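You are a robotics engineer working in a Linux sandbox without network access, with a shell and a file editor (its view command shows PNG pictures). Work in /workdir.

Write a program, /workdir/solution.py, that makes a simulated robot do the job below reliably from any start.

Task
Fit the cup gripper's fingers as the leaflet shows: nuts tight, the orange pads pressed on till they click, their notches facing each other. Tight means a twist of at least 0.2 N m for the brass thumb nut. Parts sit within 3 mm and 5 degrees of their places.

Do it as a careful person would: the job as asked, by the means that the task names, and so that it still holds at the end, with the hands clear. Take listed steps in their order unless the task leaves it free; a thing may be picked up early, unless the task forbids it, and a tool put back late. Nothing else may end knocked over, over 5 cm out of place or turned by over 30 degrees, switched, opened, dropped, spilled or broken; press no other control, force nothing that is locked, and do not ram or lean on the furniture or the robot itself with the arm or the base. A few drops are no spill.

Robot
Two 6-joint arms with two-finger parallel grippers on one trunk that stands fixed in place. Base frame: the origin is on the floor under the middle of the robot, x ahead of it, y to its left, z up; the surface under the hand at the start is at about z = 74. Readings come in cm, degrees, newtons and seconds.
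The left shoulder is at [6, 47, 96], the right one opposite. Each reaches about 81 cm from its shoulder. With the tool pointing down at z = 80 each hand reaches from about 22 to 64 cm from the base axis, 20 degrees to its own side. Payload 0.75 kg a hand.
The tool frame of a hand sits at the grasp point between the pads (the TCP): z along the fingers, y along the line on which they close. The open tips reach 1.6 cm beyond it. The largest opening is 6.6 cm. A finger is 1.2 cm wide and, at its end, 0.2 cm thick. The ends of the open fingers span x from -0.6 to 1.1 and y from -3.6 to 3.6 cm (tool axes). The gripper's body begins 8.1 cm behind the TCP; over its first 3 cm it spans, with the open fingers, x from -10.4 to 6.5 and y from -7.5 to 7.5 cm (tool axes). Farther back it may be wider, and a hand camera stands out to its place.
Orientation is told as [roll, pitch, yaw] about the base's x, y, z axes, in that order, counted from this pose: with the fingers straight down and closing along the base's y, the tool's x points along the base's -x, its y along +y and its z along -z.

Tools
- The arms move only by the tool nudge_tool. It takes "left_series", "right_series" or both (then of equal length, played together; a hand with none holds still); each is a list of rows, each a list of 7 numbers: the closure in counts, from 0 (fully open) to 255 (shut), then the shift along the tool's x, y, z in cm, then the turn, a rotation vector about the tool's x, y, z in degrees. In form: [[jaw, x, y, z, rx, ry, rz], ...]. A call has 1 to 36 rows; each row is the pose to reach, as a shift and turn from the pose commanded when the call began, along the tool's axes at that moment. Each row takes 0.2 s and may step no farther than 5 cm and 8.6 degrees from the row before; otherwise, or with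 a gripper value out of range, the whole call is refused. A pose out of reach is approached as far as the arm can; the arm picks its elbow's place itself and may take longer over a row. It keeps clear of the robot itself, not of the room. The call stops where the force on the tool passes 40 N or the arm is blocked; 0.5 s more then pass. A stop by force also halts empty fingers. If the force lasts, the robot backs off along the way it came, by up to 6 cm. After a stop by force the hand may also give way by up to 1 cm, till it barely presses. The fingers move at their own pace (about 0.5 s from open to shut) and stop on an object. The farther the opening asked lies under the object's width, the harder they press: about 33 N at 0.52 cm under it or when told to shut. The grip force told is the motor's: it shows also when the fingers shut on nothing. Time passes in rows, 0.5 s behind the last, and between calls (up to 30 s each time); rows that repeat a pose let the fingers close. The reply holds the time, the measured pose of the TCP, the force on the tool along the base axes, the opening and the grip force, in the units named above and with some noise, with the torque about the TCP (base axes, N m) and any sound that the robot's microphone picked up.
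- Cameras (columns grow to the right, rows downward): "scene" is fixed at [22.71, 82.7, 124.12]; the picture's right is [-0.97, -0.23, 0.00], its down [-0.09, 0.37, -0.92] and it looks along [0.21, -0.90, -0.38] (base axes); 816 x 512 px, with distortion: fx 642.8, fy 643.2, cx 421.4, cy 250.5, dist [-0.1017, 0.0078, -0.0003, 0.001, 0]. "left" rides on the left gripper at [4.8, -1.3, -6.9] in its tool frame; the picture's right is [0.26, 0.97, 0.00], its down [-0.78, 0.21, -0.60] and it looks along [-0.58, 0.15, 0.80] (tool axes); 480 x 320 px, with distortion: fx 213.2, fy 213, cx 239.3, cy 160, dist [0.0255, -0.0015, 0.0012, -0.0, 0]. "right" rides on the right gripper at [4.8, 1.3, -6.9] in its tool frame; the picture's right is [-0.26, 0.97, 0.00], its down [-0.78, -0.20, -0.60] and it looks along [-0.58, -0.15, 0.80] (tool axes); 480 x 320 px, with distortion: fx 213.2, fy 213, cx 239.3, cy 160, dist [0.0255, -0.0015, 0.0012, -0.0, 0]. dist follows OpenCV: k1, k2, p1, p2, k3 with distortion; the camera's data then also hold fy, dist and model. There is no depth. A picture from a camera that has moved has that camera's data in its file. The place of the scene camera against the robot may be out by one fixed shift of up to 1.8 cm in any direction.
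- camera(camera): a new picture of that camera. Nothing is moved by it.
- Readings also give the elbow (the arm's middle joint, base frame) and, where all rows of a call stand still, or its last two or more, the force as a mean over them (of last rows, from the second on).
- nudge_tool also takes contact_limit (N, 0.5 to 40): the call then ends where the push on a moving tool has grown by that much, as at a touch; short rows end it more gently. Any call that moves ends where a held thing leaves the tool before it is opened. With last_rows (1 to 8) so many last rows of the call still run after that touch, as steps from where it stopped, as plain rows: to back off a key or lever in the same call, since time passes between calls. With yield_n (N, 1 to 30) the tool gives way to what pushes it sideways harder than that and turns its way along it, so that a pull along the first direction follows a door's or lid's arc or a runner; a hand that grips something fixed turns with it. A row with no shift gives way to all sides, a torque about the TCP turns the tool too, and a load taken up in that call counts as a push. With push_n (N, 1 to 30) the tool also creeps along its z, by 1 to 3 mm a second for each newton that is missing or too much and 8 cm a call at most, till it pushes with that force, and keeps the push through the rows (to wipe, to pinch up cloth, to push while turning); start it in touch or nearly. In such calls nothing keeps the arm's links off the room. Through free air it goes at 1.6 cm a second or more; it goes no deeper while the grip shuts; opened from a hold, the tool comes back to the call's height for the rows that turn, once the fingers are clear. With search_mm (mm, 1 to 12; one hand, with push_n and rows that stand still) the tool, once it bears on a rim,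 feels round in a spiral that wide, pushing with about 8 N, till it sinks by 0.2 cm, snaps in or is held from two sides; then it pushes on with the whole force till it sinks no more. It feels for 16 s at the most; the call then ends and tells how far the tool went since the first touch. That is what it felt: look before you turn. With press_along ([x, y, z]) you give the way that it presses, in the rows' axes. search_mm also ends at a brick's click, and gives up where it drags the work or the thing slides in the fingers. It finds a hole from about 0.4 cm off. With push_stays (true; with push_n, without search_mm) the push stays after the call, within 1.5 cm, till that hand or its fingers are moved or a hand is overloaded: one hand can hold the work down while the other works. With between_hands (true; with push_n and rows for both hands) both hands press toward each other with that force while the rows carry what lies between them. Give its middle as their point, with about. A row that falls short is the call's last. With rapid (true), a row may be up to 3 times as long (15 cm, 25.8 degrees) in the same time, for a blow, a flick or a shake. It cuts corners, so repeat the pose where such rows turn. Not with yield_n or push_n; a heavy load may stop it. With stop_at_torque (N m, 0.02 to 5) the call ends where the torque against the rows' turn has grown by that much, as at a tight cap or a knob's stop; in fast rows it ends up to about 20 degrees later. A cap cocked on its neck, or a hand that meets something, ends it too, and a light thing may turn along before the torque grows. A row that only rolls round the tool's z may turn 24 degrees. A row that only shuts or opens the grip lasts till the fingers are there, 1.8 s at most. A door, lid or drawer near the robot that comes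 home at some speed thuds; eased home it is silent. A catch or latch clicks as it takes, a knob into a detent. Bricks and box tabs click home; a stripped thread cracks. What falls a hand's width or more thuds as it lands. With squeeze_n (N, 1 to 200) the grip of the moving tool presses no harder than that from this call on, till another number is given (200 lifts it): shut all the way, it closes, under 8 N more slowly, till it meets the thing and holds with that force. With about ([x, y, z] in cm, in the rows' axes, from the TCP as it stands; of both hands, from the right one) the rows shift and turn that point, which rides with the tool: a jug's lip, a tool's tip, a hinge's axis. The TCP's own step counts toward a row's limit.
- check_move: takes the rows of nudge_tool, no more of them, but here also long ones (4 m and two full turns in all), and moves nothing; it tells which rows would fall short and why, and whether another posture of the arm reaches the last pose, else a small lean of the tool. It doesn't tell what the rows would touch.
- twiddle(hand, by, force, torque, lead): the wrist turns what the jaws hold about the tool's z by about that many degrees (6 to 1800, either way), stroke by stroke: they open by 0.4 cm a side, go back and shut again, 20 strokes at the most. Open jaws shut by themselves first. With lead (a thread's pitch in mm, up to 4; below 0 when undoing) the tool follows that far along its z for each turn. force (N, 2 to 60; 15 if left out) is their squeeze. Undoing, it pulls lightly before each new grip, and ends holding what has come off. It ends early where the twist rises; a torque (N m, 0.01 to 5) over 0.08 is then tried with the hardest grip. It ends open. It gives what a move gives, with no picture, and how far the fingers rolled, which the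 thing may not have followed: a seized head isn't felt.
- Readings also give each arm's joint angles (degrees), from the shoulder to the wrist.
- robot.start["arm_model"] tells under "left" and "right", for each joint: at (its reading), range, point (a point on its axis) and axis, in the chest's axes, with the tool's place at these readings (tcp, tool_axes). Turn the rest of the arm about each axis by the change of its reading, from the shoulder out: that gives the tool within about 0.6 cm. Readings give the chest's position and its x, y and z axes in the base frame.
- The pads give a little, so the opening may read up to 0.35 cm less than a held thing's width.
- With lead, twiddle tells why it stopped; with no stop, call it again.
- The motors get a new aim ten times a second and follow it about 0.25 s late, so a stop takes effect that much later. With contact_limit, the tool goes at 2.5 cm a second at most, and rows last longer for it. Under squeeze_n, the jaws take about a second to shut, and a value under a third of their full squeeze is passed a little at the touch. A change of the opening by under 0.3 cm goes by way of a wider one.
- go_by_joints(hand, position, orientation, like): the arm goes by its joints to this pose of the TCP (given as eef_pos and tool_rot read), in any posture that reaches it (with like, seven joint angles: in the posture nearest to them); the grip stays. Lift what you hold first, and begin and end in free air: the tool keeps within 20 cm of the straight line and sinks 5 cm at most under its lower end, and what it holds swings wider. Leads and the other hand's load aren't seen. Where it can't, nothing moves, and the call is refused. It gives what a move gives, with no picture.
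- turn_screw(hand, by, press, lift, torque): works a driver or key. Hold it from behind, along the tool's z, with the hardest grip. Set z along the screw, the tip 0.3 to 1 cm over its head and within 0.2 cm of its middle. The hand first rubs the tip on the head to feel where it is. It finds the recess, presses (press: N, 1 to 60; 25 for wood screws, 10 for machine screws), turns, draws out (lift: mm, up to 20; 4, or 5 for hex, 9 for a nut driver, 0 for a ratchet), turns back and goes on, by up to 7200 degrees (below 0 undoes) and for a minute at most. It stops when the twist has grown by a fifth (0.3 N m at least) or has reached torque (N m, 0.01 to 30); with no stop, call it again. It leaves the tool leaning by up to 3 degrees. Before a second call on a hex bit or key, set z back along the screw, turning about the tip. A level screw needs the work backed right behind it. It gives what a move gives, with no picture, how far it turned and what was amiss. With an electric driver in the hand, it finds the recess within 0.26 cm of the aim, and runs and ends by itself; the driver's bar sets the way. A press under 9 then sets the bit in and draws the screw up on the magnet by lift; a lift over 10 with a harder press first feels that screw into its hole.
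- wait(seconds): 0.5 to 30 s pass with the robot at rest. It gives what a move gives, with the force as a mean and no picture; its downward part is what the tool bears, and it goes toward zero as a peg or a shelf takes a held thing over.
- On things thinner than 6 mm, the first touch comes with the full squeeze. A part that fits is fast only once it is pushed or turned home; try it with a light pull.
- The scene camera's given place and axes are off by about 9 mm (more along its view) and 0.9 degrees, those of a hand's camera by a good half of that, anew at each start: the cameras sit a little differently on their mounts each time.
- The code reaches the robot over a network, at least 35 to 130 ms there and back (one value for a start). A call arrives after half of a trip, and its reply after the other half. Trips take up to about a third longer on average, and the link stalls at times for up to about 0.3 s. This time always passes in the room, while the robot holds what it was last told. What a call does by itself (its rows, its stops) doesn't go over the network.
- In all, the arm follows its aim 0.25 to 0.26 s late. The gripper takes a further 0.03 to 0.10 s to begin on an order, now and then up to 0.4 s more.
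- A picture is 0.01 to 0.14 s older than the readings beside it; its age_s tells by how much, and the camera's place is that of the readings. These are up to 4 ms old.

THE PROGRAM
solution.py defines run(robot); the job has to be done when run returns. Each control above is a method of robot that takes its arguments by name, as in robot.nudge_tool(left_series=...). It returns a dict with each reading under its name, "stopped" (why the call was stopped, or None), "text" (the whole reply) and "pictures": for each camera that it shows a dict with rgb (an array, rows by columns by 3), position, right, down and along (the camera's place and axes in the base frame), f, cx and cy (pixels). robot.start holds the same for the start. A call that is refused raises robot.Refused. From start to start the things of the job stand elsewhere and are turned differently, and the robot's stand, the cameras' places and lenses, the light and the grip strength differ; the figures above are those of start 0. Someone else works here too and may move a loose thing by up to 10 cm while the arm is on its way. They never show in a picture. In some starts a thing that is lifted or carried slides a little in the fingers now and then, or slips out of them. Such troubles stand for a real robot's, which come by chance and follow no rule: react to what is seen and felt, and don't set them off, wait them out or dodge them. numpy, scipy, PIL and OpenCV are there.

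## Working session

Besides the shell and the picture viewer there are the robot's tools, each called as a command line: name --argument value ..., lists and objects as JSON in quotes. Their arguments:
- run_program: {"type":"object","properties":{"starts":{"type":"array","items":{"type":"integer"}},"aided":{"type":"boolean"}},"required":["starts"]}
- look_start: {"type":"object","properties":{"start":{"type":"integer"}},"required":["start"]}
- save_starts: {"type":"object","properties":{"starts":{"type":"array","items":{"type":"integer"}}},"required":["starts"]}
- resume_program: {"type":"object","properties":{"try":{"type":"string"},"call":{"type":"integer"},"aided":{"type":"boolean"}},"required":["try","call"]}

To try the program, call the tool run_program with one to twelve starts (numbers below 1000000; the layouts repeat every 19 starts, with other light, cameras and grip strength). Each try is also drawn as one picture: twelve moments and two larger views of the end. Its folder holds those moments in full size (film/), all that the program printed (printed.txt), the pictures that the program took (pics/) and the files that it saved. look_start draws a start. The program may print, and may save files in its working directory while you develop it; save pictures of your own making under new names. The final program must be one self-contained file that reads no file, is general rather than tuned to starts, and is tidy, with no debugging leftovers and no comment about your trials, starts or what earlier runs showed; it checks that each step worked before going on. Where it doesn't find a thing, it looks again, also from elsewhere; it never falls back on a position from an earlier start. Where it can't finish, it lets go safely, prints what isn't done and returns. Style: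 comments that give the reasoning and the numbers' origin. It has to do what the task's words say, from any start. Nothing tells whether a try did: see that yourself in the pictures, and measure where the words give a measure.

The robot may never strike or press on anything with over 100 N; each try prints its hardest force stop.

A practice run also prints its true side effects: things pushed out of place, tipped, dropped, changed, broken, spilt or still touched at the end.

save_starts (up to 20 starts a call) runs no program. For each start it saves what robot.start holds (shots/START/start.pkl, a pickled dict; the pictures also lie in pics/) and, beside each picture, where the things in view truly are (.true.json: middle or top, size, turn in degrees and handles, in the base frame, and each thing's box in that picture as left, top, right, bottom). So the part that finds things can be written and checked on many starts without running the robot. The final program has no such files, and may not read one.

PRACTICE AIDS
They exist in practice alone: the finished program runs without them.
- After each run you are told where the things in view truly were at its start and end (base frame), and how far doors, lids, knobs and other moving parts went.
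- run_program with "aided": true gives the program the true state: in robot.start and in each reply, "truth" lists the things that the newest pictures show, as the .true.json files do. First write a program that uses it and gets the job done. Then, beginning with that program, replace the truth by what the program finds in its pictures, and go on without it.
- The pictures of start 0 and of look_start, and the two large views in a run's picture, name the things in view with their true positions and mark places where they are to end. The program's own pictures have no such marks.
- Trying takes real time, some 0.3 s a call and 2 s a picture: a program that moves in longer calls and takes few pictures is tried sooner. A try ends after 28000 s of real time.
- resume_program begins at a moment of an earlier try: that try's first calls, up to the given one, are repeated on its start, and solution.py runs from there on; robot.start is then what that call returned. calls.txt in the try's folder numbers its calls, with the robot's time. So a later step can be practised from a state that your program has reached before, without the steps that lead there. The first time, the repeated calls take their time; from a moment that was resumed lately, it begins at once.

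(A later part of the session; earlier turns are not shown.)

run_program --starts '[57,59,61,64,65,68,72,60,67,73]' --aided true

```text
start 57: the program ran to its end; ended at 872 s after 562 calls; force stops 0; side effects: none; picture: runs/030_start57/film.png
truly, at the start (base frame, cm): steel dowel middle [56.5, 24.5, 76.2], turned 107.0 degrees; gripper finger middle [35.0, 27.6, 78.0], turned 105.0 degrees; steel dowel middle [28.2, 16.4, 76.2], turned -146.0 degrees; gripper finger middle [31.1, -4.3, 78.0], turned 0.0 degrees; brass thumb nut middle [41.1, -18.3, 74.8], turned 63.0 degrees; finger pad middle [41.5, 11.0, 75.5], turned -42.0 degrees; brass thumb nut middle [49.0, -19.9, 74.8], turned 39.0 degrees; finger pad middle [60.4, 6.0, 75.5], turned 147.0 degrees; dowel block middle [46.8, 19.5, 75.1], turned -90.0 degrees
truly, at the end (base frame, cm): steel dowel middle [50.3, 4.2, 84.6], turned 88.0 degrees; gripper finger middle [50.3, 5.8, 88.0], turned 91.0 degrees; steel dowel middle [50.3, -8.2, 84.6], turned -131.0 degrees; gripper finger middle [50.3, -9.7, 88.0], turned -89.0 degrees; brass thumb nut middle [50.3, -13.0, 86.0], turned 6.0 degrees; finger pad middle [50.2, -5.2, 92.1], turned -89.0 degrees; brass thumb nut middle [50.3, 9.0, 86.0], turned -40.0 degrees; finger pad middle [50.4, 1.2, 92.1], turned 90.0 degrees; scrap tray middle [46.3, -58.0, 75.6], turned -90.0 degrees
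Done: dowels and fingers seated, nuts tightened, pads clicked on.

start 59: the program ran to its end; ended at 749 s after 488 calls; force stops 0; side effects: none; picture: runs/030_start59/film.png
truly, at the start (base frame, cm): steel dowel middle [36.4, -5.5, 76.2], turned 74.0 degrees; gripper finger middle [31.0, -27.3, 78.0], turned -179.0 degrees; steel dowel middle [37.6, 6.4, 74.6], turned -96.0 degrees; gripper finger middle [50.2, -20.3, 78.0], turned -49.0 degrees; brass thumb nut middle [30.7, -4.7, 74.8], turned 110.0 degrees; finger pad middle [38.2, -15.9, 75.5], turned -131.0 degrees; brass thumb nut middle [23.7, -6.7, 74.8], turned 66.0 degrees; finger pad middle [32.2, 15.2, 75.5], turned 101.0 degrees; dowel block middle [41.8, 19.5, 75.1], turned -90.0 degrees
truly, at the end (base frame, cm): gripper finger middle [45.2, 5.7, 88.0], turned 90.0 degrees; steel dowel middle [45.3, 4.2, 84.6], turned 56.0 degrees; gripper finger middle [45.3, -9.8, 88.0], turned -90.0 degrees; brass thumb nut middle [45.3, 9.0, 86.0], turned 114.0 degrees; finger pad middle [45.3, -5.2, 92.1], turned -91.0 degrees; brass thumb nut middle [45.3, -13.0, 86.0], turned -81.0 degrees; finger pad middle [45.3, 1.2, 92.1], turned 91.0 degrees; scrap tray middle [41.3, -58.0, 75.6], turned -90.0 degrees
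Done: dowels and fingers seated, nuts tightened, pads clicked on.

start 61: the program ran to its end; ended at 1020 s after 581 calls; force stops 0; side effects: none; picture: runs/030_start61/film.png
truly, at the start (base frame, cm): steel dowel middle [26.7, 33.2, 76.2], turned -95.0 degrees; gripper finger middle [39.3, -11.8, 78.0], turned -129.0 degrees; steel dowel middle [61.7, 24.0, 76.2], turned 64.0 degrees; gripper finger middle [40.2, -24.6, 78.0], turned 155.0 degrees; brass thumb nut middle [58.8, -17.9, 74.8], turned 161.0 degrees; finger pad middle [58.2, -4.0, 75.5], turned -124.0 degrees; brass thumb nut middle [34.9, 7.3, 74.8], turned 176.0 degrees; finger pad middle [35.9, 2.5, 75.5], turned -93.0 degrees; dowel block middle [46.8, 29.5, 75.1], turned -90.0 degrees; leaflet middle [75.0, -2.4, 87.3], turned -83.0 degrees
truly, at the end (base frame, cm): gripper finger middle [50.2, 0.3, 88.0], turned -90.0 degrees; steel dowel middle [50.3, 1.8, 84.6], turned 34.0 degrees; gripper finger middle [50.3, 15.8, 88.0], turned 90.0 degrees; brass thumb nut middle [50.3, -3.0, 86.0], turned 156.0 degrees; finger pad middle [50.2, 4.8, 92.1], turned -89.0 degrees; brass thumb nut middle [50.3, 19.0, 86.0], turned -173.0 degrees; finger pad middle [50.3, 11.3, 92.1], turned 91.0 degrees; scrap tray middle [46.3, -48.0, 75.6], turned -90.0 degrees; red coupler middle [49.4, 61.5, 74.9], turned 0.0 degrees; dowel block middle [46.8, 29.5, 75.1], turned -90.0 degrees
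Done: dowels and fingers seated, nuts tightened, pads clicked on.

start 64: the program ran to its end; ended at 1054 s after 652 calls; force stops 0; side effects: none; picture: runs/030_start64/film.png
truly, at the start (base frame, cm): steel dowel middle [50.6, 14.7, 76.2], turned 152.0 degrees; gripper finger middle [64.9, 7.4, 78.0], turned 91.0 degrees; steel dowel middle [40.3, 1.8, 76.2], turned -86.0 degrees; gripper finger middle [45.3, 3.7, 78.0], turned 86.0 degrees; brass thumb nut middle [39.6, -8.9, 74.8], turned 178.0 degrees; finger pad middle [33.4, -19.0, 75.5], turned 2.0 degrees; brass thumb nut middle [47.9, -8.5, 74.8], turned -122.0 degrees; finger pad middle [61.4, 17.9, 75.5], turned -168.0 degrees; dowel block middle [51.8, 24.5, 75.1], turned -90.0 degrees
truly, at the end (base frame, cm): steel dowel middle [55.3, 9.2, 84.6], turned 116.0 degrees; gripper finger middle [55.2, -4.8, 88.0], turned -90.0 degrees; gripper finger middle [55.4, 10.8, 88.0], turned 90.0 degrees; brass thumb nut middle [55.3, 14.0, 86.0], turned 158.0 degrees; finger pad middle [55.2, -0.2, 92.1], turned -90.0 degrees; brass thumb nut middle [55.3, -8.0, 86.0], turned -163.0 degrees; finger pad middle [55.4, 6.2, 92.1], turned 90.0 degrees; scrap tray middle [51.3, -53.0, 75.6], turned -90.0 degrees
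Done: dowels and fingers seated, nuts tightened, pads clicked on.

start 65: the program ran to its end; ended at 1131 s after 681 calls; force stops 0; side effects: none; picture: runs/030_start65/film.png
truly, at the start (base frame, cm): steel dowel middle [42.3, -7.4, 76.2], turned 0.0 degrees; gripper finger middle [35.9, 19.6, 78.0], turned -61.0 degrees; steel dowel middle [66.4, 24.1, 76.2], turned 160.0 degrees; gripper finger middle [44.1, 7.2, 78.0], turned -101.0 degrees; brass thumb nut middle [48.4, -27.6, 74.8], turned 136.0 degrees; finger pad middle [54.8, -18.8, 75.5], turned -37.0 degrees; brass thumb nut middle [51.6, -12.4, 74.8], turned -158.0 degrees; finger pad middle [37.7, 2.9, 75.5], turned 109.0 degrees; dowel block middle [51.8, 24.5, 75.1], turned -90.0 degrees
truly, at the end (base frame, cm): gripper finger middle [55.3, 10.7, 88.0], turned 90.0 degrees; steel dowel middle [55.3, 9.2, 84.6], turned 146.0 degrees; gripper finger middle [55.3, -4.8, 88.0], turned -91.0 degrees; brass thumb nut middle [55.3, -8.0, 86.0], turned 62.0 degrees; finger pad middle [55.4, -0.2, 92.1], turned -91.0 degrees; brass thumb nut middle [55.3, 14.0, 86.0], turned 59.0 degrees; finger pad middle [55.4, 6.2, 92.1], turned 90.0 degrees; scrap tray middle [51.3, -53.0, 75.6], turned -90.0 degrees
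Done: dowels and fingers seated, nuts tightened, pads clicked on.

start 68: the program ran to its end; ended at 1166 s after 664 calls; force stops 0; side effects: none; picture: runs/030_start68/film.png
truly, at the start (base frame, cm): gripper finger middle [34.1, -18.6, 78.0], turned 2.0 degrees; steel dowel middle [28.5, 15.5, 76.2], turned 170.0 degrees; gripper finger middle [34.4, 0.8, 78.0], turned -56.0 degrees; brass thumb nut middle [36.8, -27.5, 74.8], turned 99.0 degrees; finger pad middle [30.2, -28.9, 75.5], turned 91.0 degrees; brass thumb nut middle [54.8, -27.4, 74.8], turned -143.0 degrees; finger pad middle [46.0, 20.8, 75.5], turned 4.0 degrees; dowel block middle [46.8, 9.5, 75.1], turned -90.0 degrees
truly, at the end (base frame, cm): steel dowel middle [50.3, -18.2, 84.6], turned 79.0 degrees; gripper finger middle [50.3, -4.2, 88.0], turned 91.0 degrees; steel dowel middle [50.3, -5.8, 84.6], turned -33.0 degrees; gripper finger middle [50.3, -19.7, 88.0], turned -90.0 degrees; brass thumb nut middle [50.3, -23.0, 86.0], turned 55.0 degrees; finger pad middle [50.3, -15.1, 92.1], turned -90.0 degrees; brass thumb nut middle [50.3, -1.0, 86.0], turned 126.0 degrees; finger pad middle [50.4, -8.7, 92.1], turned 90.0 degrees; red coupler middle [49.4, 41.5, 74.9], turned 0.0 degrees
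Trying again, since the dowel is not where it was
Trying again, since the pad is not where it was
Done: dowels and fingers seated, nuts tightened, pads clicked on.

start 72: the program ran to its end; ended at 887 s after 551 calls; force stops 0; side effects: none; picture: runs/030_start72/film.png
truly, at the start (base frame, cm): steel dowel middle [30.8, 23.6, 76.2], turned -49.0 degrees; gripper finger middle [35.5, -6.7, 78.0], turned 59.0 degrees; steel dowel middle [45.4, -5.1, 77.0], turned -5.0 degrees; gripper finger middle [38.6, 7.9, 78.0], turned -69.0 degrees; brass thumb nut middle [44.9, -21.4, 74.8], turned -149.0 degrees; finger pad middle [28.4, -26.2, 75.5], turned -133.0 degrees; brass thumb nut middle [46.5, -15.1, 74.8], turned 98.0 degrees; finger pad middle [52.2, 27.4, 75.5], turned -134.0 degrees; dowel block middle [46.8, 19.5, 75.1], turned -90.0 degrees; leaflet middle [73.6, 10.2, 87.3], turned -81.0 degrees
truly, at the end (base frame, cm): steel dowel middle [50.3, 4.2, 84.6], turned 146.0 degrees; gripper finger middle [50.2, -9.8, 88.0], turned -90.0 degrees; steel dowel middle [50.3, -8.2, 84.6], turned -12.0 degrees; gripper finger middle [50.4, 5.8, 88.0], turned 90.0 degrees; brass thumb nut middle [50.3, -13.0, 86.0], turned -147.0 degrees; finger pad middle [50.2, -5.2, 92.1], turned -90.0 degrees; brass thumb nut middle [50.3, 9.0, 86.0], turned 1.0 degrees; finger pad middle [50.4, 1.2, 92.1], turned 90.0 degrees; red coupler middle [49.4, 51.5, 74.9], turned 0.0 degrees; scrap tray middle [46.3, -58.0, 75.6], turned -90.0 degrees
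Done: dowels and fingers seated, nuts tightened, pads clicked on.

start 60: the program ran to its end; ended at 845 s after 543 calls; force stops 0; side effects: none; picture: runs/030_start60/film.png
truly, at the start (base frame, cm): steel dowel middle [43.5, -14.9, 76.2], turned -140.0 degrees; gripper finger middle [45.8, -33.4, 78.0], turned -29.0 degrees; steel dowel middle [59.5, 26.3, 76.2], turned -134.0 degrees; gripper finger middle [35.6, -20.2, 78.0], turned 1.0 degrees; brass thumb nut middle [34.5, -11.6, 74.8], turned 47.0 degrees; finger pad middle [36.2, 4.7, 75.5], turned -119.0 degrees; brass thumb nut middle [27.6, -12.0, 74.8], turned -100.0 degrees; finger pad middle [39.0, 10.9, 75.5], turned 139.0 degrees; dowel block middle [46.8, 19.5, 75.1], turned -90.0 degrees
truly, at the end (base frame, cm): gripper finger middle [50.3, -9.8, 88.0], turned -89.0 degrees; steel dowel middle [50.3, 4.2, 84.6], turned -160.0 degrees; gripper finger middle [50.3, 5.8, 88.0], turned 90.0 degrees; brass thumb nut middle [50.3, -13.0, 86.0], turned -49.0 degrees; finger pad middle [50.2, -5.2, 92.1], turned -89.0 degrees; brass thumb nut middle [50.3, 9.0, 86.0], turned -107.0 degrees; finger pad middle [50.3, 1.3, 92.1], turned 90.0 degrees; scrap tray middle [46.3, -58.0, 75.6], turned -90.0 degrees
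Done: dowels and fingers seated, nuts tightened, pads clicked on.

start 67: the program ran to its end; ended at 1051 s after 606 calls; force stops 0; side effects: none; picture: runs/030_start67/film.png
truly, at the start (base frame, cm): steel dowel middle [45.6, 6.7, 76.2], turned 158.0 degrees; gripper finger middle [28.0, 5.4, 78.0], turned -97.0 degrees; steel dowel middle [37.9, 18.0, 76.2], turned -31.0 degrees; gripper finger middle [37.9, 6.8, 78.0], turned 93.0 degrees; brass thumb nut middle [35.1, -24.4, 74.8], turned -2.0 degrees; finger pad middle [42.4, -20.3, 75.5], turned -110.0 degrees; brass thumb nut middle [29.0, -21.7, 74.8], turned 131.0 degrees; finger pad middle [55.5, 22.7, 75.5], turned -103.0 degrees; dowel block middle [46.8, 14.5, 75.1], turned -90.0 degrees; leaflet middle [68.9, -19.2, 87.3], turned -92.0 degrees
truly, at the end (base frame, cm): gripper finger middle [50.3, -14.8, 88.0], turned -90.0 degrees; steel dowel middle [50.3, -0.8, 84.6], turned 72.0 degrees; gripper finger middle [50.3, 0.8, 88.0], turned 91.0 degrees; brass thumb nut middle [50.3, -18.0, 86.0], turned -19.0 degrees; finger pad middle [50.3, -10.3, 92.1], turned -91.0 degrees; brass thumb nut middle [50.3, 4.0, 86.0], turned -102.0 degrees; finger pad middle [50.4, -3.8, 92.1], turned 91.0 degrees; scrap tray middle [46.3, -63.0, 75.6], turned -90.0 degrees
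Trying again, since something may have been moved
Done: dowels and fingers seated, nuts tightened, pads clicked on.

start 73: the program ran to its end; ended at 1088 s after 613 calls; force stops 0; side effects: none; picture: runs/030_start73/film.png
truly, at the start (base frame, cm): steel dowel middle [40.4, 24.4, 76.2], turned 134.0 degrees; gripper finger middle [41.4, -9.3, 78.0], turned 13.0 degrees; steel dowel middle [41.1, 30.8, 76.2], turned 83.0 degrees; gripper finger middle [40.6, 14.7, 78.0], turned -124.0 degrees; brass thumb nut middle [56.4, -17.8, 74.8], turned -169.0 degrees; finger pad middle [40.6, -2.1, 75.5], turned 23.0 degrees; brass thumb nut middle [44.7, -19.9, 74.8], turned 23.0 degrees; finger pad middle [32.0, 1.1, 75.5], turned 48.0 degrees; dowel block middle [51.8, 24.5, 75.1], turned -90.0 degrees; leaflet middle [76.0, 8.1, 87.3], turned -83.0 degrees
truly, at the end (base frame, cm): steel dowel middle [55.3, 9.2, 84.6], turned -120.0 degrees; gripper finger middle [55.2, -4.8, 88.0], turned -90.0 degrees; gripper finger middle [55.3, 10.7, 88.0], turned 90.0 degrees; brass thumb nut middle [55.3, 14.0, 86.0], turned -143.0 degrees; finger pad middle [55.2, -0.2, 92.1], turned -90.0 degrees; brass thumb nut middle [55.3, -8.0, 86.0], turned -119.0 degrees; finger pad middle [55.3, 6.1, 92.1], turned 90.0 degrees; scrap tray middle [51.3, -53.0, 75.6], turned -90.0 degrees; red coupler middle [54.4, 56.5, 74.9], turned 0.0 degrees
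Done: dowels and fingers seated, nuts tightened, pads clicked on.
```

```bash
cd /workdir && ls && ls dev dev/old src && wc -l src/* && cat dev/build.sh && python3 dev/audit.py 030
```

```text
__pycache__
dev
pics
runs
shots
solution.py
src
start0
dev:
audit.py
ba1.py
ba2.py
build.sh
carve.py
dim.json
dry.py
ed.py
err1.py
fit0.py
fits2.pkl
hand1.py
hooks.py
kin0.py
kin1.py
layouts.pkl
lib.py
load.py
mk_lay.py
mock.py
mont.py
none.py
old
play1.py
play2.py
play3.py
plot.py
replay.py
scat.py
sum.sh
t_body.py
t_body2.py
t_chroma.py
t_cover.py
t_dow.py
t_dow2.py
t_dow3.py
t_dump.py
t_edge.py
t_ekf.py
t_find0.py
t_hand.py
t_hard.py
t_hard2.py
t_hard3.py
t_hard4.py
t_hard5.py
t_leaf.py
t_mem.py
t_nb.py
t_nut.py
t_over.py
t_plan.py
t_play.py
t_play2.py
t_play3.py
t_prof.py
t_replay.py
t_riv.py
t_riv2.py
t_search.py
t_shots.py
t_sock.py
t_tq.py
t_turns.py
t_way.py
top.py
vis0.py
x10.py
x11.py
x5.py
x6.py
x7.py
x8.py
x9.py
zoom.py

dev/old:
hooks_v1.py
src_024
src_026
src_028
x1.py
x2.py
x3.py
x4.py
x_survey.py
xbase.py
xlib.py

src:
a_geometry.py
b_models.py
c_vision.py
d_search.py
e_arm.py
f_cell.py
g_grips.py
h_job.py
   205 src/a_geometry.py
   207 src/b_models.py
   427 src/c_vision.py
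   101 src/d_search.py
   102 src/e_arm.py
   315 src/f_cell.py
   260 src/g_grips.py
   378 src/h_job.py
  1995 total
#!/bin/bash
cd /workdir; cat src/*.py > solution.py; if [ -n "$1" ]; then cat dev/hooks.py "$@" >> solution.py; fi; python3 -m py_compile solution.py && wc -l solution.py
start57 snaps 2 other [] nuts ['TTFFTT -12', 'TTFTFT -8'] Fmax 18 grip 34 real 1057 s cpu 132 s mem 250
start59 snaps 2 other [] nuts ['TFTFFT -12', 'TFFFFT -4'] Fmax 15 grip 34 real 952 s cpu 125 s mem 249
start60 snaps 2 other [] nuts ['TTFTFT -21', 'TFTFTT -6'] Fmax 15 grip 34 real 1028 s cpu 130 s mem 267
start61 snaps 2 other [] nuts ['TTTFFT -8', 'TTFTFT -12'] Fmax 15 grip 34 real 1246 s cpu 161 s mem 262
start64 snaps 2 other [] nuts ['TFFFFT -10', 'TFFFFT -10'] Fmax 16 grip 34 real 1254 s cpu 162 s mem 251
start65 snaps 2 other [] nuts ['TFFFFT -8', 'TFFFFT -5'] Fmax 23 grip 25 real 1341 s cpu 146 s mem 260
start67 snaps 2 other [] nuts ['TFFFFT -5', 'TFFFFT +0'] Fmax 13 grip 22 real 1222 s cpu 153 s mem 255
start68 snaps 2 other [] nuts ['TFFFFT -10', 'TFTTTT -3'] Fmax 14 grip 34 real 1359 s cpu 165 s mem 248
start72 snaps 2 other [] nuts ['TFFFFT -6', 'TFFFFT -9'] Fmax 12 grip 33 real 1052 s cpu 122 s mem 244
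start73 snaps 2 other [] nuts ['TTTFTT -15', 'TFFFFT -6'] Fmax 13 grip 34 real 1307 s cpu 152 s mem 249
```

```bash
cd /workdir && cp -r src dev/old/src_030 && cat src/a_geometry.py src/b_models.py
```

```text
"""Fits a cup gripper's dowels, fingers, thumb nuts and pads in the leaflet's order.

The joints are soft and their readings are degrees off, so the program calibrates itself as it
goes: it fits edge models of all things to its pictures, and one Kalman filter holds the things'
poses together with the errors of arms and cameras. Grips and ways are planned on that map, and
each step is checked in a new picture. Units are cm and radians; poses are 4x4 frames.
"""
import collections
import functools
import itertools

import cv2
import numpy as np
from scipy.spatial import ConvexHull, cKDTree
from scipy.spatial.transform import Rotation

DEG = np.pi / 180
X, Y, Z = 0, 1, 2
UP = np.array([0.0, 0.0, 1.0])
TABLE = 74.0  # from the task; the map is tied to it, and the arms' heights are calibrated to suit


# ------------------------------------------------------------------------------------- geometry

def shift(x=0.0, y=0.0, z=0.0):
    """Translations; like spin, it takes arrays and then returns a stack of frames."""
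    pose = np.zeros(np.broadcast(x, y, z).shape + (4, 4)) + np.eye(4)
    pose[..., 0, 3], pose[..., 1, 3], pose[..., 2, 3] = x, y, z
    return pose


def spin(axis, angle):
    pose = np.zeros(np.shape(angle) + (4, 4)) + np.eye(4)
    j, k = (axis + 1) % 3, (axis + 2) % 3
    pose[..., j, j] = pose[..., k, k] = np.cos(angle)
    pose[..., k, j], pose[..., j, k] = np.sin(angle), -np.sin(angle)
    return pose


def invert(pose):
    back = np.zeros(pose.shape) + np.eye(4)
    back[..., :3, :3] = np.swapaxes(pose[..., :3, :3], -1, -2)
    back[..., :3, 3:] = -back[..., :3, :3] @ pose[..., :3, 3:]
    return back


def rotate(pose, vectors):
    return np.asarray(vectors, float) @ np.swapaxes(pose[..., :3, :3], -1, -2)


def place(pose, points):
    """Points (n, 3) taken through a frame, or through each frame of a stack."""
    return rotate(pose, points) + pose[..., None, :3, 3]


def twist(six):
    """The frame of a shift and a rotation vector."""
    six = np.asarray(six, float)
    pose = shift(six[..., 0], six[..., 1], six[..., 2])
    pose[..., :3, :3] = Rotation.from_rotvec(six[..., 3:]).as_matrix()
    return pose


def untwist(pose):
    return np.concatenate([pose[..., :3, 3], Rotation.from_matrix(pose[..., :3, :3]).as_rotvec()], -1)


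def adjoint(pose):
    """Turns a small twist in the frame's axes into the same motion in its parent's axes."""
    out = np.kron(np.eye(2), pose[:3, :3])
    out[:3, 3:] = np.cross(pose[:3, 3], pose[:3, :3].T).T
    return out


def length(vectors):
    return np.linalg.norm(vectors, axis=-1)


def unit(vectors):
    return vectors / (length(vectors)[..., None] + 1e-12)


def spaced(a, b, step):
    """Points from a to b, both included, at most a step apart."""
    a, b = np.asarray(a, float), np.asarray(b, float)
    return np.linspace(a, b, int(np.ceil(length(b - a) / step)) + 1)


def rectangle(x0, x1, y0, y1, z):
    return [(x0, y0, z), (x1, y0, z), (x1, y1, z), (x0, y1, z)]


def circle(x, y, z, radius, count):
    angle = np.arange(count) * 2 * np.pi / count
    return np.c_[x + radius * np.cos(angle), y + radius * np.sin(angle), np.full(count, z)]


class Shape:
    """A thing as convex solids, for clearance and hiding, and as the edges that a camera sees."""

    def __init__(self):
        self.planes, self.corners, self.barrels = [], [], []
        self.wire = np.zeros((0, 3))  # points along the solids' edges
        self.ends, self.edge_ids = np.zeros((0, 2, 3)), np.zeros(0, int)

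    def solid(self, bottom, top):
        """The hull of two outlines with as many corners each."""
        corners = np.array([*bottom, *top], float)
        self.corners.append(corners)
        self.planes.append(np.unique(ConvexHull(corners).equations.round(5), axis=0))
        wire = [spaced(a, b, 0.6) for a, b in self.sides(bottom, top)]
        self.wire = np.unique(np.vstack([self.wire, *wire]).round(3), axis=0)
        return self

    @staticmethod
    def sides(bottom, top):
        return [*zip(bottom, np.roll(bottom, 1, 0)), *zip(top, np.roll(top, 1, 0)), *zip(bottom, top)]

    def curve(self, points):
        """One edge, kept as short pieces."""
        self.ends = np.vstack([self.ends, np.stack([points[:-1], points[1:]], 1)])
        self.edge_ids = np.r_[self.edge_ids, np.full(len(points) - 1, len(self.edge_ids))]
        return self

    def lines(self, pairs):
        for a, b in pairs:
            self.curve(spaced(a, b, max(0.12, length(np.subtract(b, a)) / 60))[1:-1])
        return self

    def ring(self, x, y, z, radius):
        points = circle(x, y, z, radius, max(20, int(40 * radius)))
        return self.curve(np.vstack([points, points[:1]]))

    def box(self, x0, x1, y0, y1, z0, z1, edges=True):
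        bottom, top = rectangle(x0, x1, y0, y1, z0), rectangle(x0, x1, y0, y1, z1)
        return self.solid(bottom, top).lines(self.sides(bottom, top) if edges else [])

    def barrel(self, x, y, z0, z1, radius, edges=True):
        if edges:
            self.barrels.append((x, y, z0, z1, radius))
        return self.solid(circle(x, y, z0, radius, 12), circle(x, y, z1, radius, 12))

    def middle(self):
        return (self.wire.min(0) + self.wire.max(0)) / 2

    def radius(self):
        return length(self.wire - self.middle).max()

    def lowest(self, poses):
        return place(poses, np.vstack(self.corners))[..., 2].min(-1)

    def distance(self, points):
        """How far points lie outside (a little less near corners); negative inside."""
        columns = np.reshape(points, (-1, 3)).T
        gaps = np.min([(p[:, :3] @ columns + p[:, 3:]).max(0) for p in self.planes], axis=0)
        return gaps.reshape(np.shape(points)[:-1])

    def nearest(self, poses, points):
        """The least distance of points taken through each of the poses; a few at a time, to spare memory."""
        return np.concatenate([self.distance(place(few, points)).min(1) for few in np.array_split(poses, len(poses) // 16 + 1)])

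    def entry(self, eye, rays, grow=0.0):
        """The multiple of each ray at which it first enters the shape; infinite for a miss."""
        first = np.full(len(rays), np.inf)
        for planes in self.planes:
            slope = planes[:, :3] @ rays.T + 1e-12
            t = (grow - planes[:, :3] @ eye - planes[:, 3])[:, None] / slope
            enter, leave = np.where(slope < 0, t, 0).max(0), np.where(slope > 0, t, np.inf).min(0)
            first = np.where(enter < leave, np.minimum(first, enter), first)
        return first

    def hides(self, eye, points, grow=-0.02, short=0.05):
        """Whether the shape, grown a little, stands before the points by more than short."""
        return self.entry(eye, points - eye, grow) < 1 - short / length(points - eye)

    def outline(self, eye, pitch):
        """Points, directions and numbers of the edges seen from eye, about pitch (an angle) apart."""
        ends, ids = [self.ends], [self.edge_ids]
        for x, y, z0, z1, radius in self.barrels:
            bearing = np.arctan2(eye[1] - y, eye[0] - x)
            graze = np.arccos(radius / max(radius, np.hypot(eye[0] - x, eye[1] - y)))
            for angle in (bearing - graze, bearing + graze):
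                side = (x + radius * np.cos(angle), y + radius * np.sin(angle))
                points = spaced((*side, z0 + 0.1), (*side, z1 - 0.1), 0.12)
                ids.append(np.full(len(points) - 1, sum(map(len, ends))))
                ends.append(np.stack([points[:-1], points[1:]], 1))
        ends, ids = np.vstack(ends), np.concatenate(ids)
        steps = np.cumsum(length(unit(ends[:, 1] - eye) - unit(ends[:, 0] - eye))) // pitch
        keep = np.flatnonzero(np.diff(steps, prepend=0))
        keep = keep[~self.hides(eye, ends[keep].mean(1))] if self.planes else keep
        return ends[keep].mean(1), unit(ends[keep, 1] - ends[keep, 0]), ids[keep]


def clearance(shape, poses, other, other_pose, enough=4.0):
    """The gap between a shape at each of the poses and another one, counted up to enough."""
    between = invert(other_pose) @ poses
    gap = np.full(len(poses), enough)
    near = other.distance(place(between, [shape.middle]))[:, 0] < shape.radius + enough
    if near.any():
        gap[near] = np.minimum(other.nearest(between[near], shape.wire), shape.nearest(invert(between[near]), other.wire))
    return np.minimum(gap, enough)


# ---------------------------------------------------------------------------- models of the things
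# All sizes were measured by fitting these models to close pictures from many sides. Each origin
# is the middle of the underside, with z up.

JAW_TOP, HOLE_Y, STUD_Y, STUD_TOP = 9.95, 6.2, 11.0, 13.3  # the body; its rail runs along y
HOLE_DEPTH = 1.55
FOOT, POST_X, POST_TOP, FINGER_TOP = 1.15, -4.17, 6.53, 8.0  # the finger; its post is at -x
DOWEL_HOLE_X, STUD_HOLE_X = -1.57, 3.23
DOWEL_LENGTH, NUT_HEIGHT, PAD_HEIGHT = 4.4, 1.6, 3.0
SOCKET_X = 0.4  # in the pad's underside, behind its middle


def body_shape():
    shape = Shape().box(-5.5, 5.5, -8.0, 8.0, 0.0, 0.6).barrel(0, 0, 0.6, 3.3, 4.2, edges=False)
    shape.box(-3.53, 3.53, -5.89, 5.89, 3.3, 6.43).box(-2.73, 2.73, -13.13, 13.13, 6.43, 8.4)
    for side in (1, -1):
        shape.box(-1.79, 1.79, side * 2.42, side * 12.69, 8.4, JAW_TOP)
        shape.ring(0, side * HOLE_Y, JAW_TOP, 0.63).barrel(0, side * STUD_Y, JAW_TOP, STUD_TOP, 0.38)
    return shape


def finger_shape():
    profile = [(-4.85, 0), (4.85, 0), (4.85, FOOT), (-3.49, FOOT), (-3.49, POST_TOP), (-4.85, POST_TOP)]
    shape = Shape().lines(Shape.sides(*[[(x, y, z) for x, z in profile] for y in (-1.6, 1.6)]))
    shape.box(-4.85, 4.85, -1.6, 1.6, 0, FOOT, edges=False)
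    shape.box(-4.85, -3.49, -1.6, 1.6, 0, POST_TOP, edges=False)
    shape.box(-4.55, -3.77, -1.0, 1.0, POST_TOP, 7.73)  # the tang, up to its chamfer
    shape.solid(rectangle(-4.55, -3.77, -1.0, 1.0, 7.73), rectangle(-4.35, -3.97, -0.8, 0.8, FINGER_TOP))
    return shape.ring(DOWEL_HOLE_X, 0, FOOT, 0.63).ring(STUD_HOLE_X, 0, FOOT, 0.47)


def pad_shape():
    """The notch is at -x. Only the socket tells the underside from the top."""
    half = [(-0.61, 0), (-1.5, 1.41), (-1.5, 1.7), (1.5, 1.7)]
    profile = half + [(x, -y) for x, y in half[:0:-1]]
    socket = rectangle(SOCKET_X - 0.44, SOCKET_X + 0.44, -1.06, 1.06, 0)
    shape = Shape().lines(Shape.sides(*[[(x, y, z) for x, y in profile] for z in (0, PAD_HEIGHT)]))
    shape.lines(zip(socket, np.roll(socket, 1, 0)))
    for side in (1, -1):
        shape.solid(*[[(x, side * y, z) for x, y in half + [(1.5, 0)]] for z in (0, PAD_HEIGHT)])
    return shape


def nut_shape():
    """A knurled wheel on a serrated collar."""
    shape = Shape().barrel(0, 0, 0.4, NUT_HEIGHT, 1.33).barrel(0, 0, 0, 0.4, 1.15, edges=False)
    for z, radius in ((NUT_HEIGHT, 1.32), (NUT_HEIGHT, 0.5), (0.4, 1.32), (0, 1.16), (0, 0.5)):
        shape.ring(0, 0, z, radius)
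    return shape


def dowel_shape():
    """Chamfered at both ends. Its flat top is what shows best, since its sides mirror all round them."""
    shape = Shape().barrel(0, 0, 0.14, DOWEL_LENGTH - 0.14, 0.59).ring(0, 0, 0.14, 0.59)
    for end, rim in ((0, 0.14), (DOWEL_LENGTH, DOWEL_LENGTH - 0.14)):
        shape.solid(circle(0, 0, end, 0.45, 12), circle(0, 0, rim, 0.59, 12)).ring(0, 0, end, 0.45)
    return shape


def block_shape():
    return Shape().box(-5.0, 5.0, -2.2, 2.2, 0, 2.2).ring(-2.8, 0, 2.2, 0.69).ring(2.8, 0, 2.2, 0.69)


def leaflet_shape():
    """A board that leans back along x from its foot, with the room of its stand behind it."""
    face = [(0, -21.08, 0.3), (0, 21.08, 0.3), (14.93, 21.08, 26.5), (14.93, -21.08, 26.5)]
    shape = Shape().lines(zip(face, np.roll(face, 1, 0)))
    return shape.solid(face, [(15.2, y, z) for _, y, z in face])


SHAPES = {"body": body_shape(), "leaflet": leaflet_shape(), "block": block_shape(), "finger": finger_shape(),
          "pad": pad_shape(), "nut": nut_shape(), "dowel": dowel_shape()}
ROUND = ("dowel", "nut")  # alike from all sides

# Points well inside each kind, where its colour must show from any side.
CORES = {"body": [(0, 0, 5)] + [(0, y, 8.4) for y in (-11, -7, -3, 3, 7, 11)],
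         "leaflet": [(x, y, 1.76 * x) for x in (3, 9) for y in (0, -19, 19)],
         "block": [(x, y, 1.1) for x in (0, -4, 4) for y in (0, -1.2, 1.2)],
         "finger": [(x, 0, 0.6) for x in (0.8, -3.5, 4.2)] + [(POST_X, 0, z) for z in (2.5, 4.2, 6)],
         "pad": [(0.4, y, z) for y in (0, -1, 1) for z in (1.5, 0.6, 2.4)],
         "nut": [(0.8, 0, 0.8), (-0.8, 0, 0.8), (0, 0.8, 0.8), (0, -0.8, 0.8)],
         "dowel": [(0, 0, z) for z in (2.2, 0.6, 1.4, 3.0, 3.8)]}


def resting(kind, turn):
    """A kind turned as given on a table at height 0, with its first core over the origin."""
    return shift(*-place(turn, CORES[kind])[0, :2], -SHAPES[kind].lowest(turn) * (turn[2, 2] < 1)) @ turn


def rests(kind):
    """The ways a kind can lie on a table, upright first."""
    tips = {"dowel": [(Y, 90)], "nut": [(Y, 90), (X, 180)], "pad": [(X, 90), (X, -90), (Y, 90), (Y, -90), (X, 180)],
            "finger": [(X, 90), (X, -90), (Y, -90), (Y, 142.2)]}  # the last stands on tang and toe
    return [resting(kind, spin(axis, angle * DEG)) for axis, angle in [(X, 0)] + tips.get(kind, [])]


def lookalikes(kind, pose):
    """The poses that fill about the same room: a pad is nearly a cube, a nut nearly a cylinder."""
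    shape, turns = SHAPES[kind], {"pad": Rotation.create_group("O"), "nut": Rotation.create_group("C2", "X")}
    if kind not in turns:
        return pose[None]
    poses = pose @ shift(*shape.middle) @ twist(np.pad(turns[kind].as_rotvec(), ((0, 0), (3, 0)))) @ shift(*-shape.middle)
    return shift(z=shape.lowest(pose) - shape.lowest(poses)) @ poses


# The robot's hand in the tool frame. A finger's tip is 0.97 wide, with its middle 0.29 off the TCP.
TIP_Z, TIP_X, FULL_OPENING = 1.63, 0.29, 6.6
EMPTY = 0.3  # shut jaws read 0; on the thinnest pinch they read 0.5 or more
PAD_Z = 1.0  # the middle of what the fingertips hold, along the tool


@functools.lru_cache(None)
def jaws_shape(opening):
    shape, gap = Shape(), opening / 2
    for side in (1, -1):
        tip = rectangle(-0.2, 0.77, side * (gap - 0.02), side * (gap + 0.24), TIP_Z)
        waist = rectangle(-2.22, 2.1, side * (gap + 0.55), side * (gap + 2.65), -4.0)
        root = rectangle(-2.3, 2.2, side * (gap + 0.55), side * (gap + 2.9), -8.1)
        shape.solid(tip, waist).solid(waist, root)
    return shape


def palm_shape(camera_y):
    """Slide, hand camera, housing with its bracket, and wrist; the task gives the outer bounds."""
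    shape = Shape()
    for box in ((-2.2, 2.2, -7.5, 7.5, -10.5, -8.1), (4.3, 6.5, camera_y - 1.1, camera_y + 1.1, -8.9, -6.7),
                (-10.4, -5.5, -2.3, 2.3, -14.2, -9.5), (-5.5, 2.4, -2.0, 2.0, -14.5, -10.5), (-3.0, 3.0, -3.0, 3.0, -23.0, -14.5)):
        shape.box(*box, edges=False)
    return shape


def open_jaws_outline():
    """The three edges of each open finger that its own camera sees against the background."""
    shape, gap = Shape(), FULL_OPENING / 2
    near, far = np.array([0.771, gap - 0.017, TIP_Z]), np.array([-0.194, gap - 0.017, TIP_Z])
    edges = ((near, far, 0.85), (far, np.array([-2.223, gap + 0.546, -4.0]), 0.9),
             (near + (0, 0.255, 0), np.array([1.709, gap + 2.216, -3.0]), 0.75))
    for a, b, part in edges:
        for side in (1, -1):
            shape.lines([(a * (1, side, 1), (a + part * (b - a)) * (1, side, 1))])
    return shape


PALMS, OPEN_JAWS = {"left": palm_shape(-1.3), "right": palm_shape(1.3)}, open_jaws_outline()
# The robot keeps its hands out of its own stand: a slab, and a pedestal under each shoulder. These
# are the bounds that check_move gives, with 1.7 cm added for the error of the readings.
STAND = Shape().box(-20, 19.2, -70, 70, 60, 84.6, edges=False)
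for _y in (47, -47):
    STAND.barrel(6, _y, 80, 95, 12, edges=False)
# The room of the benches to either side, in the body's frame: trays and loose parts, leaflet, work.
NEIGHBOURS = Shape()
for _y, (_x, _near, _top) in itertools.product((1, -1), ((-40, 47, 8), (6, 52, 27), (-40, 70, 25))):
    NEIGHBOURS.box(_x, 40, _y * _near, _y * 120, -10, _top, edges=False)


def jaws(opening):
    return jaws_shape(round(float(opening) * 20) / 20)


# ---------------------------------------------------------------------------- the arms' geometry
# Link lengths as in robot.start["arm_model"]. The six moving joints are counted alike for both
# arms: swing, shoulder, elbow, forearm roll, wrist bend and tool roll.

UPPER_ARM, FOREARM, HAND = (5.96, 0.0, 30.0), 30.0, 19.975
# Some degrees inside the joints' ranges, and clear of the stretched elbow and straight wrist.
JOINT_LOW = np.array([-170, -100, 30, -165, 12, -168]) * DEG
JOINT_HIGH = np.array([170, 67, 170, 165, 122, 168]) * DEG
SLACK = np.array([3, 2, 10, 5, 6, 6]) * DEG  # how much of that margin a move may use, though no plan does


def links(joints):
    """The frames at the six joints and of the tool, counted from the shoulder."""
    q = np.moveaxis(np.asarray(joints), -1, 0)
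    steps = (spin(Z, q[0]), spin(Y, q[1]), shift(*UPPER_ARM) @ spin(Y, q[2]),
             shift(z=FOREARM) @ spin(Z, q[3]), spin(Y, q[4]), spin(Z, q[5]), shift(z=HAND))
    return list(itertools.accumulate(steps, np.matmul))


def joints_for(tool):
    """The inverse of links, elbow up. Out of reach the elbow comes out stretched."""
    wrist = tool[..., :3, 3] - HAND * tool[..., :3, 2]
    span, upper, crook = length(wrist), length(UPPER_ARM), np.arctan2(UPPER_ARM[0], UPPER_ARM[2])
    swing = np.arctan2(wrist[..., 1], wrist[..., 0])
    rise = np.arccos(np.clip((upper ** 2 + span ** 2 - FOREARM ** 2) / (2 * upper * span), -1, 1))
    shoulder = np.arccos(wrist[..., 2] / span) - rise - crook
    elbow = np.arccos(np.clip((span ** 2 - upper ** 2 - FOREARM ** 2) / (2 * upper * FOREARM), -1, 1)) + crook
    rest = invert(spin(Z, swing) @ spin(Y, shoulder + elbow)) @ tool
    return np.stack([swing, shoulder, elbow, np.arctan2(rest[..., 1, 2], rest[..., 0, 2]),
                     np.arccos(rest[..., 2, 2].clip(-1, 1)), np.arctan2(rest[..., 2, 1], -rest[..., 2, 0])], -1)


def joint_twists(joints):
    """Columns: the twist, at the shoulder, of a turn of each joint."""
    frames = links(joints)
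    return np.array([adjoint(frame)[:, 3 + axis] for frame, axis in zip(frames, (Z, Y, Y, Z, Y, Z))]).T


def within_reach(joints, slack=0):
    return ((joints > JOINT_LOW - slack) & (joints < JOINT_HIGH + slack)).all(-1)


def tool_reading(reply, hand):
    pose = shift(*reply[hand + "_eef_pos"])
    pose[:3, :3] = Rotation.from_euler("xyz", reply[hand + "_tool_rot"], degrees=True).as_matrix()
    return pose @ spin(Y, np.pi)
```

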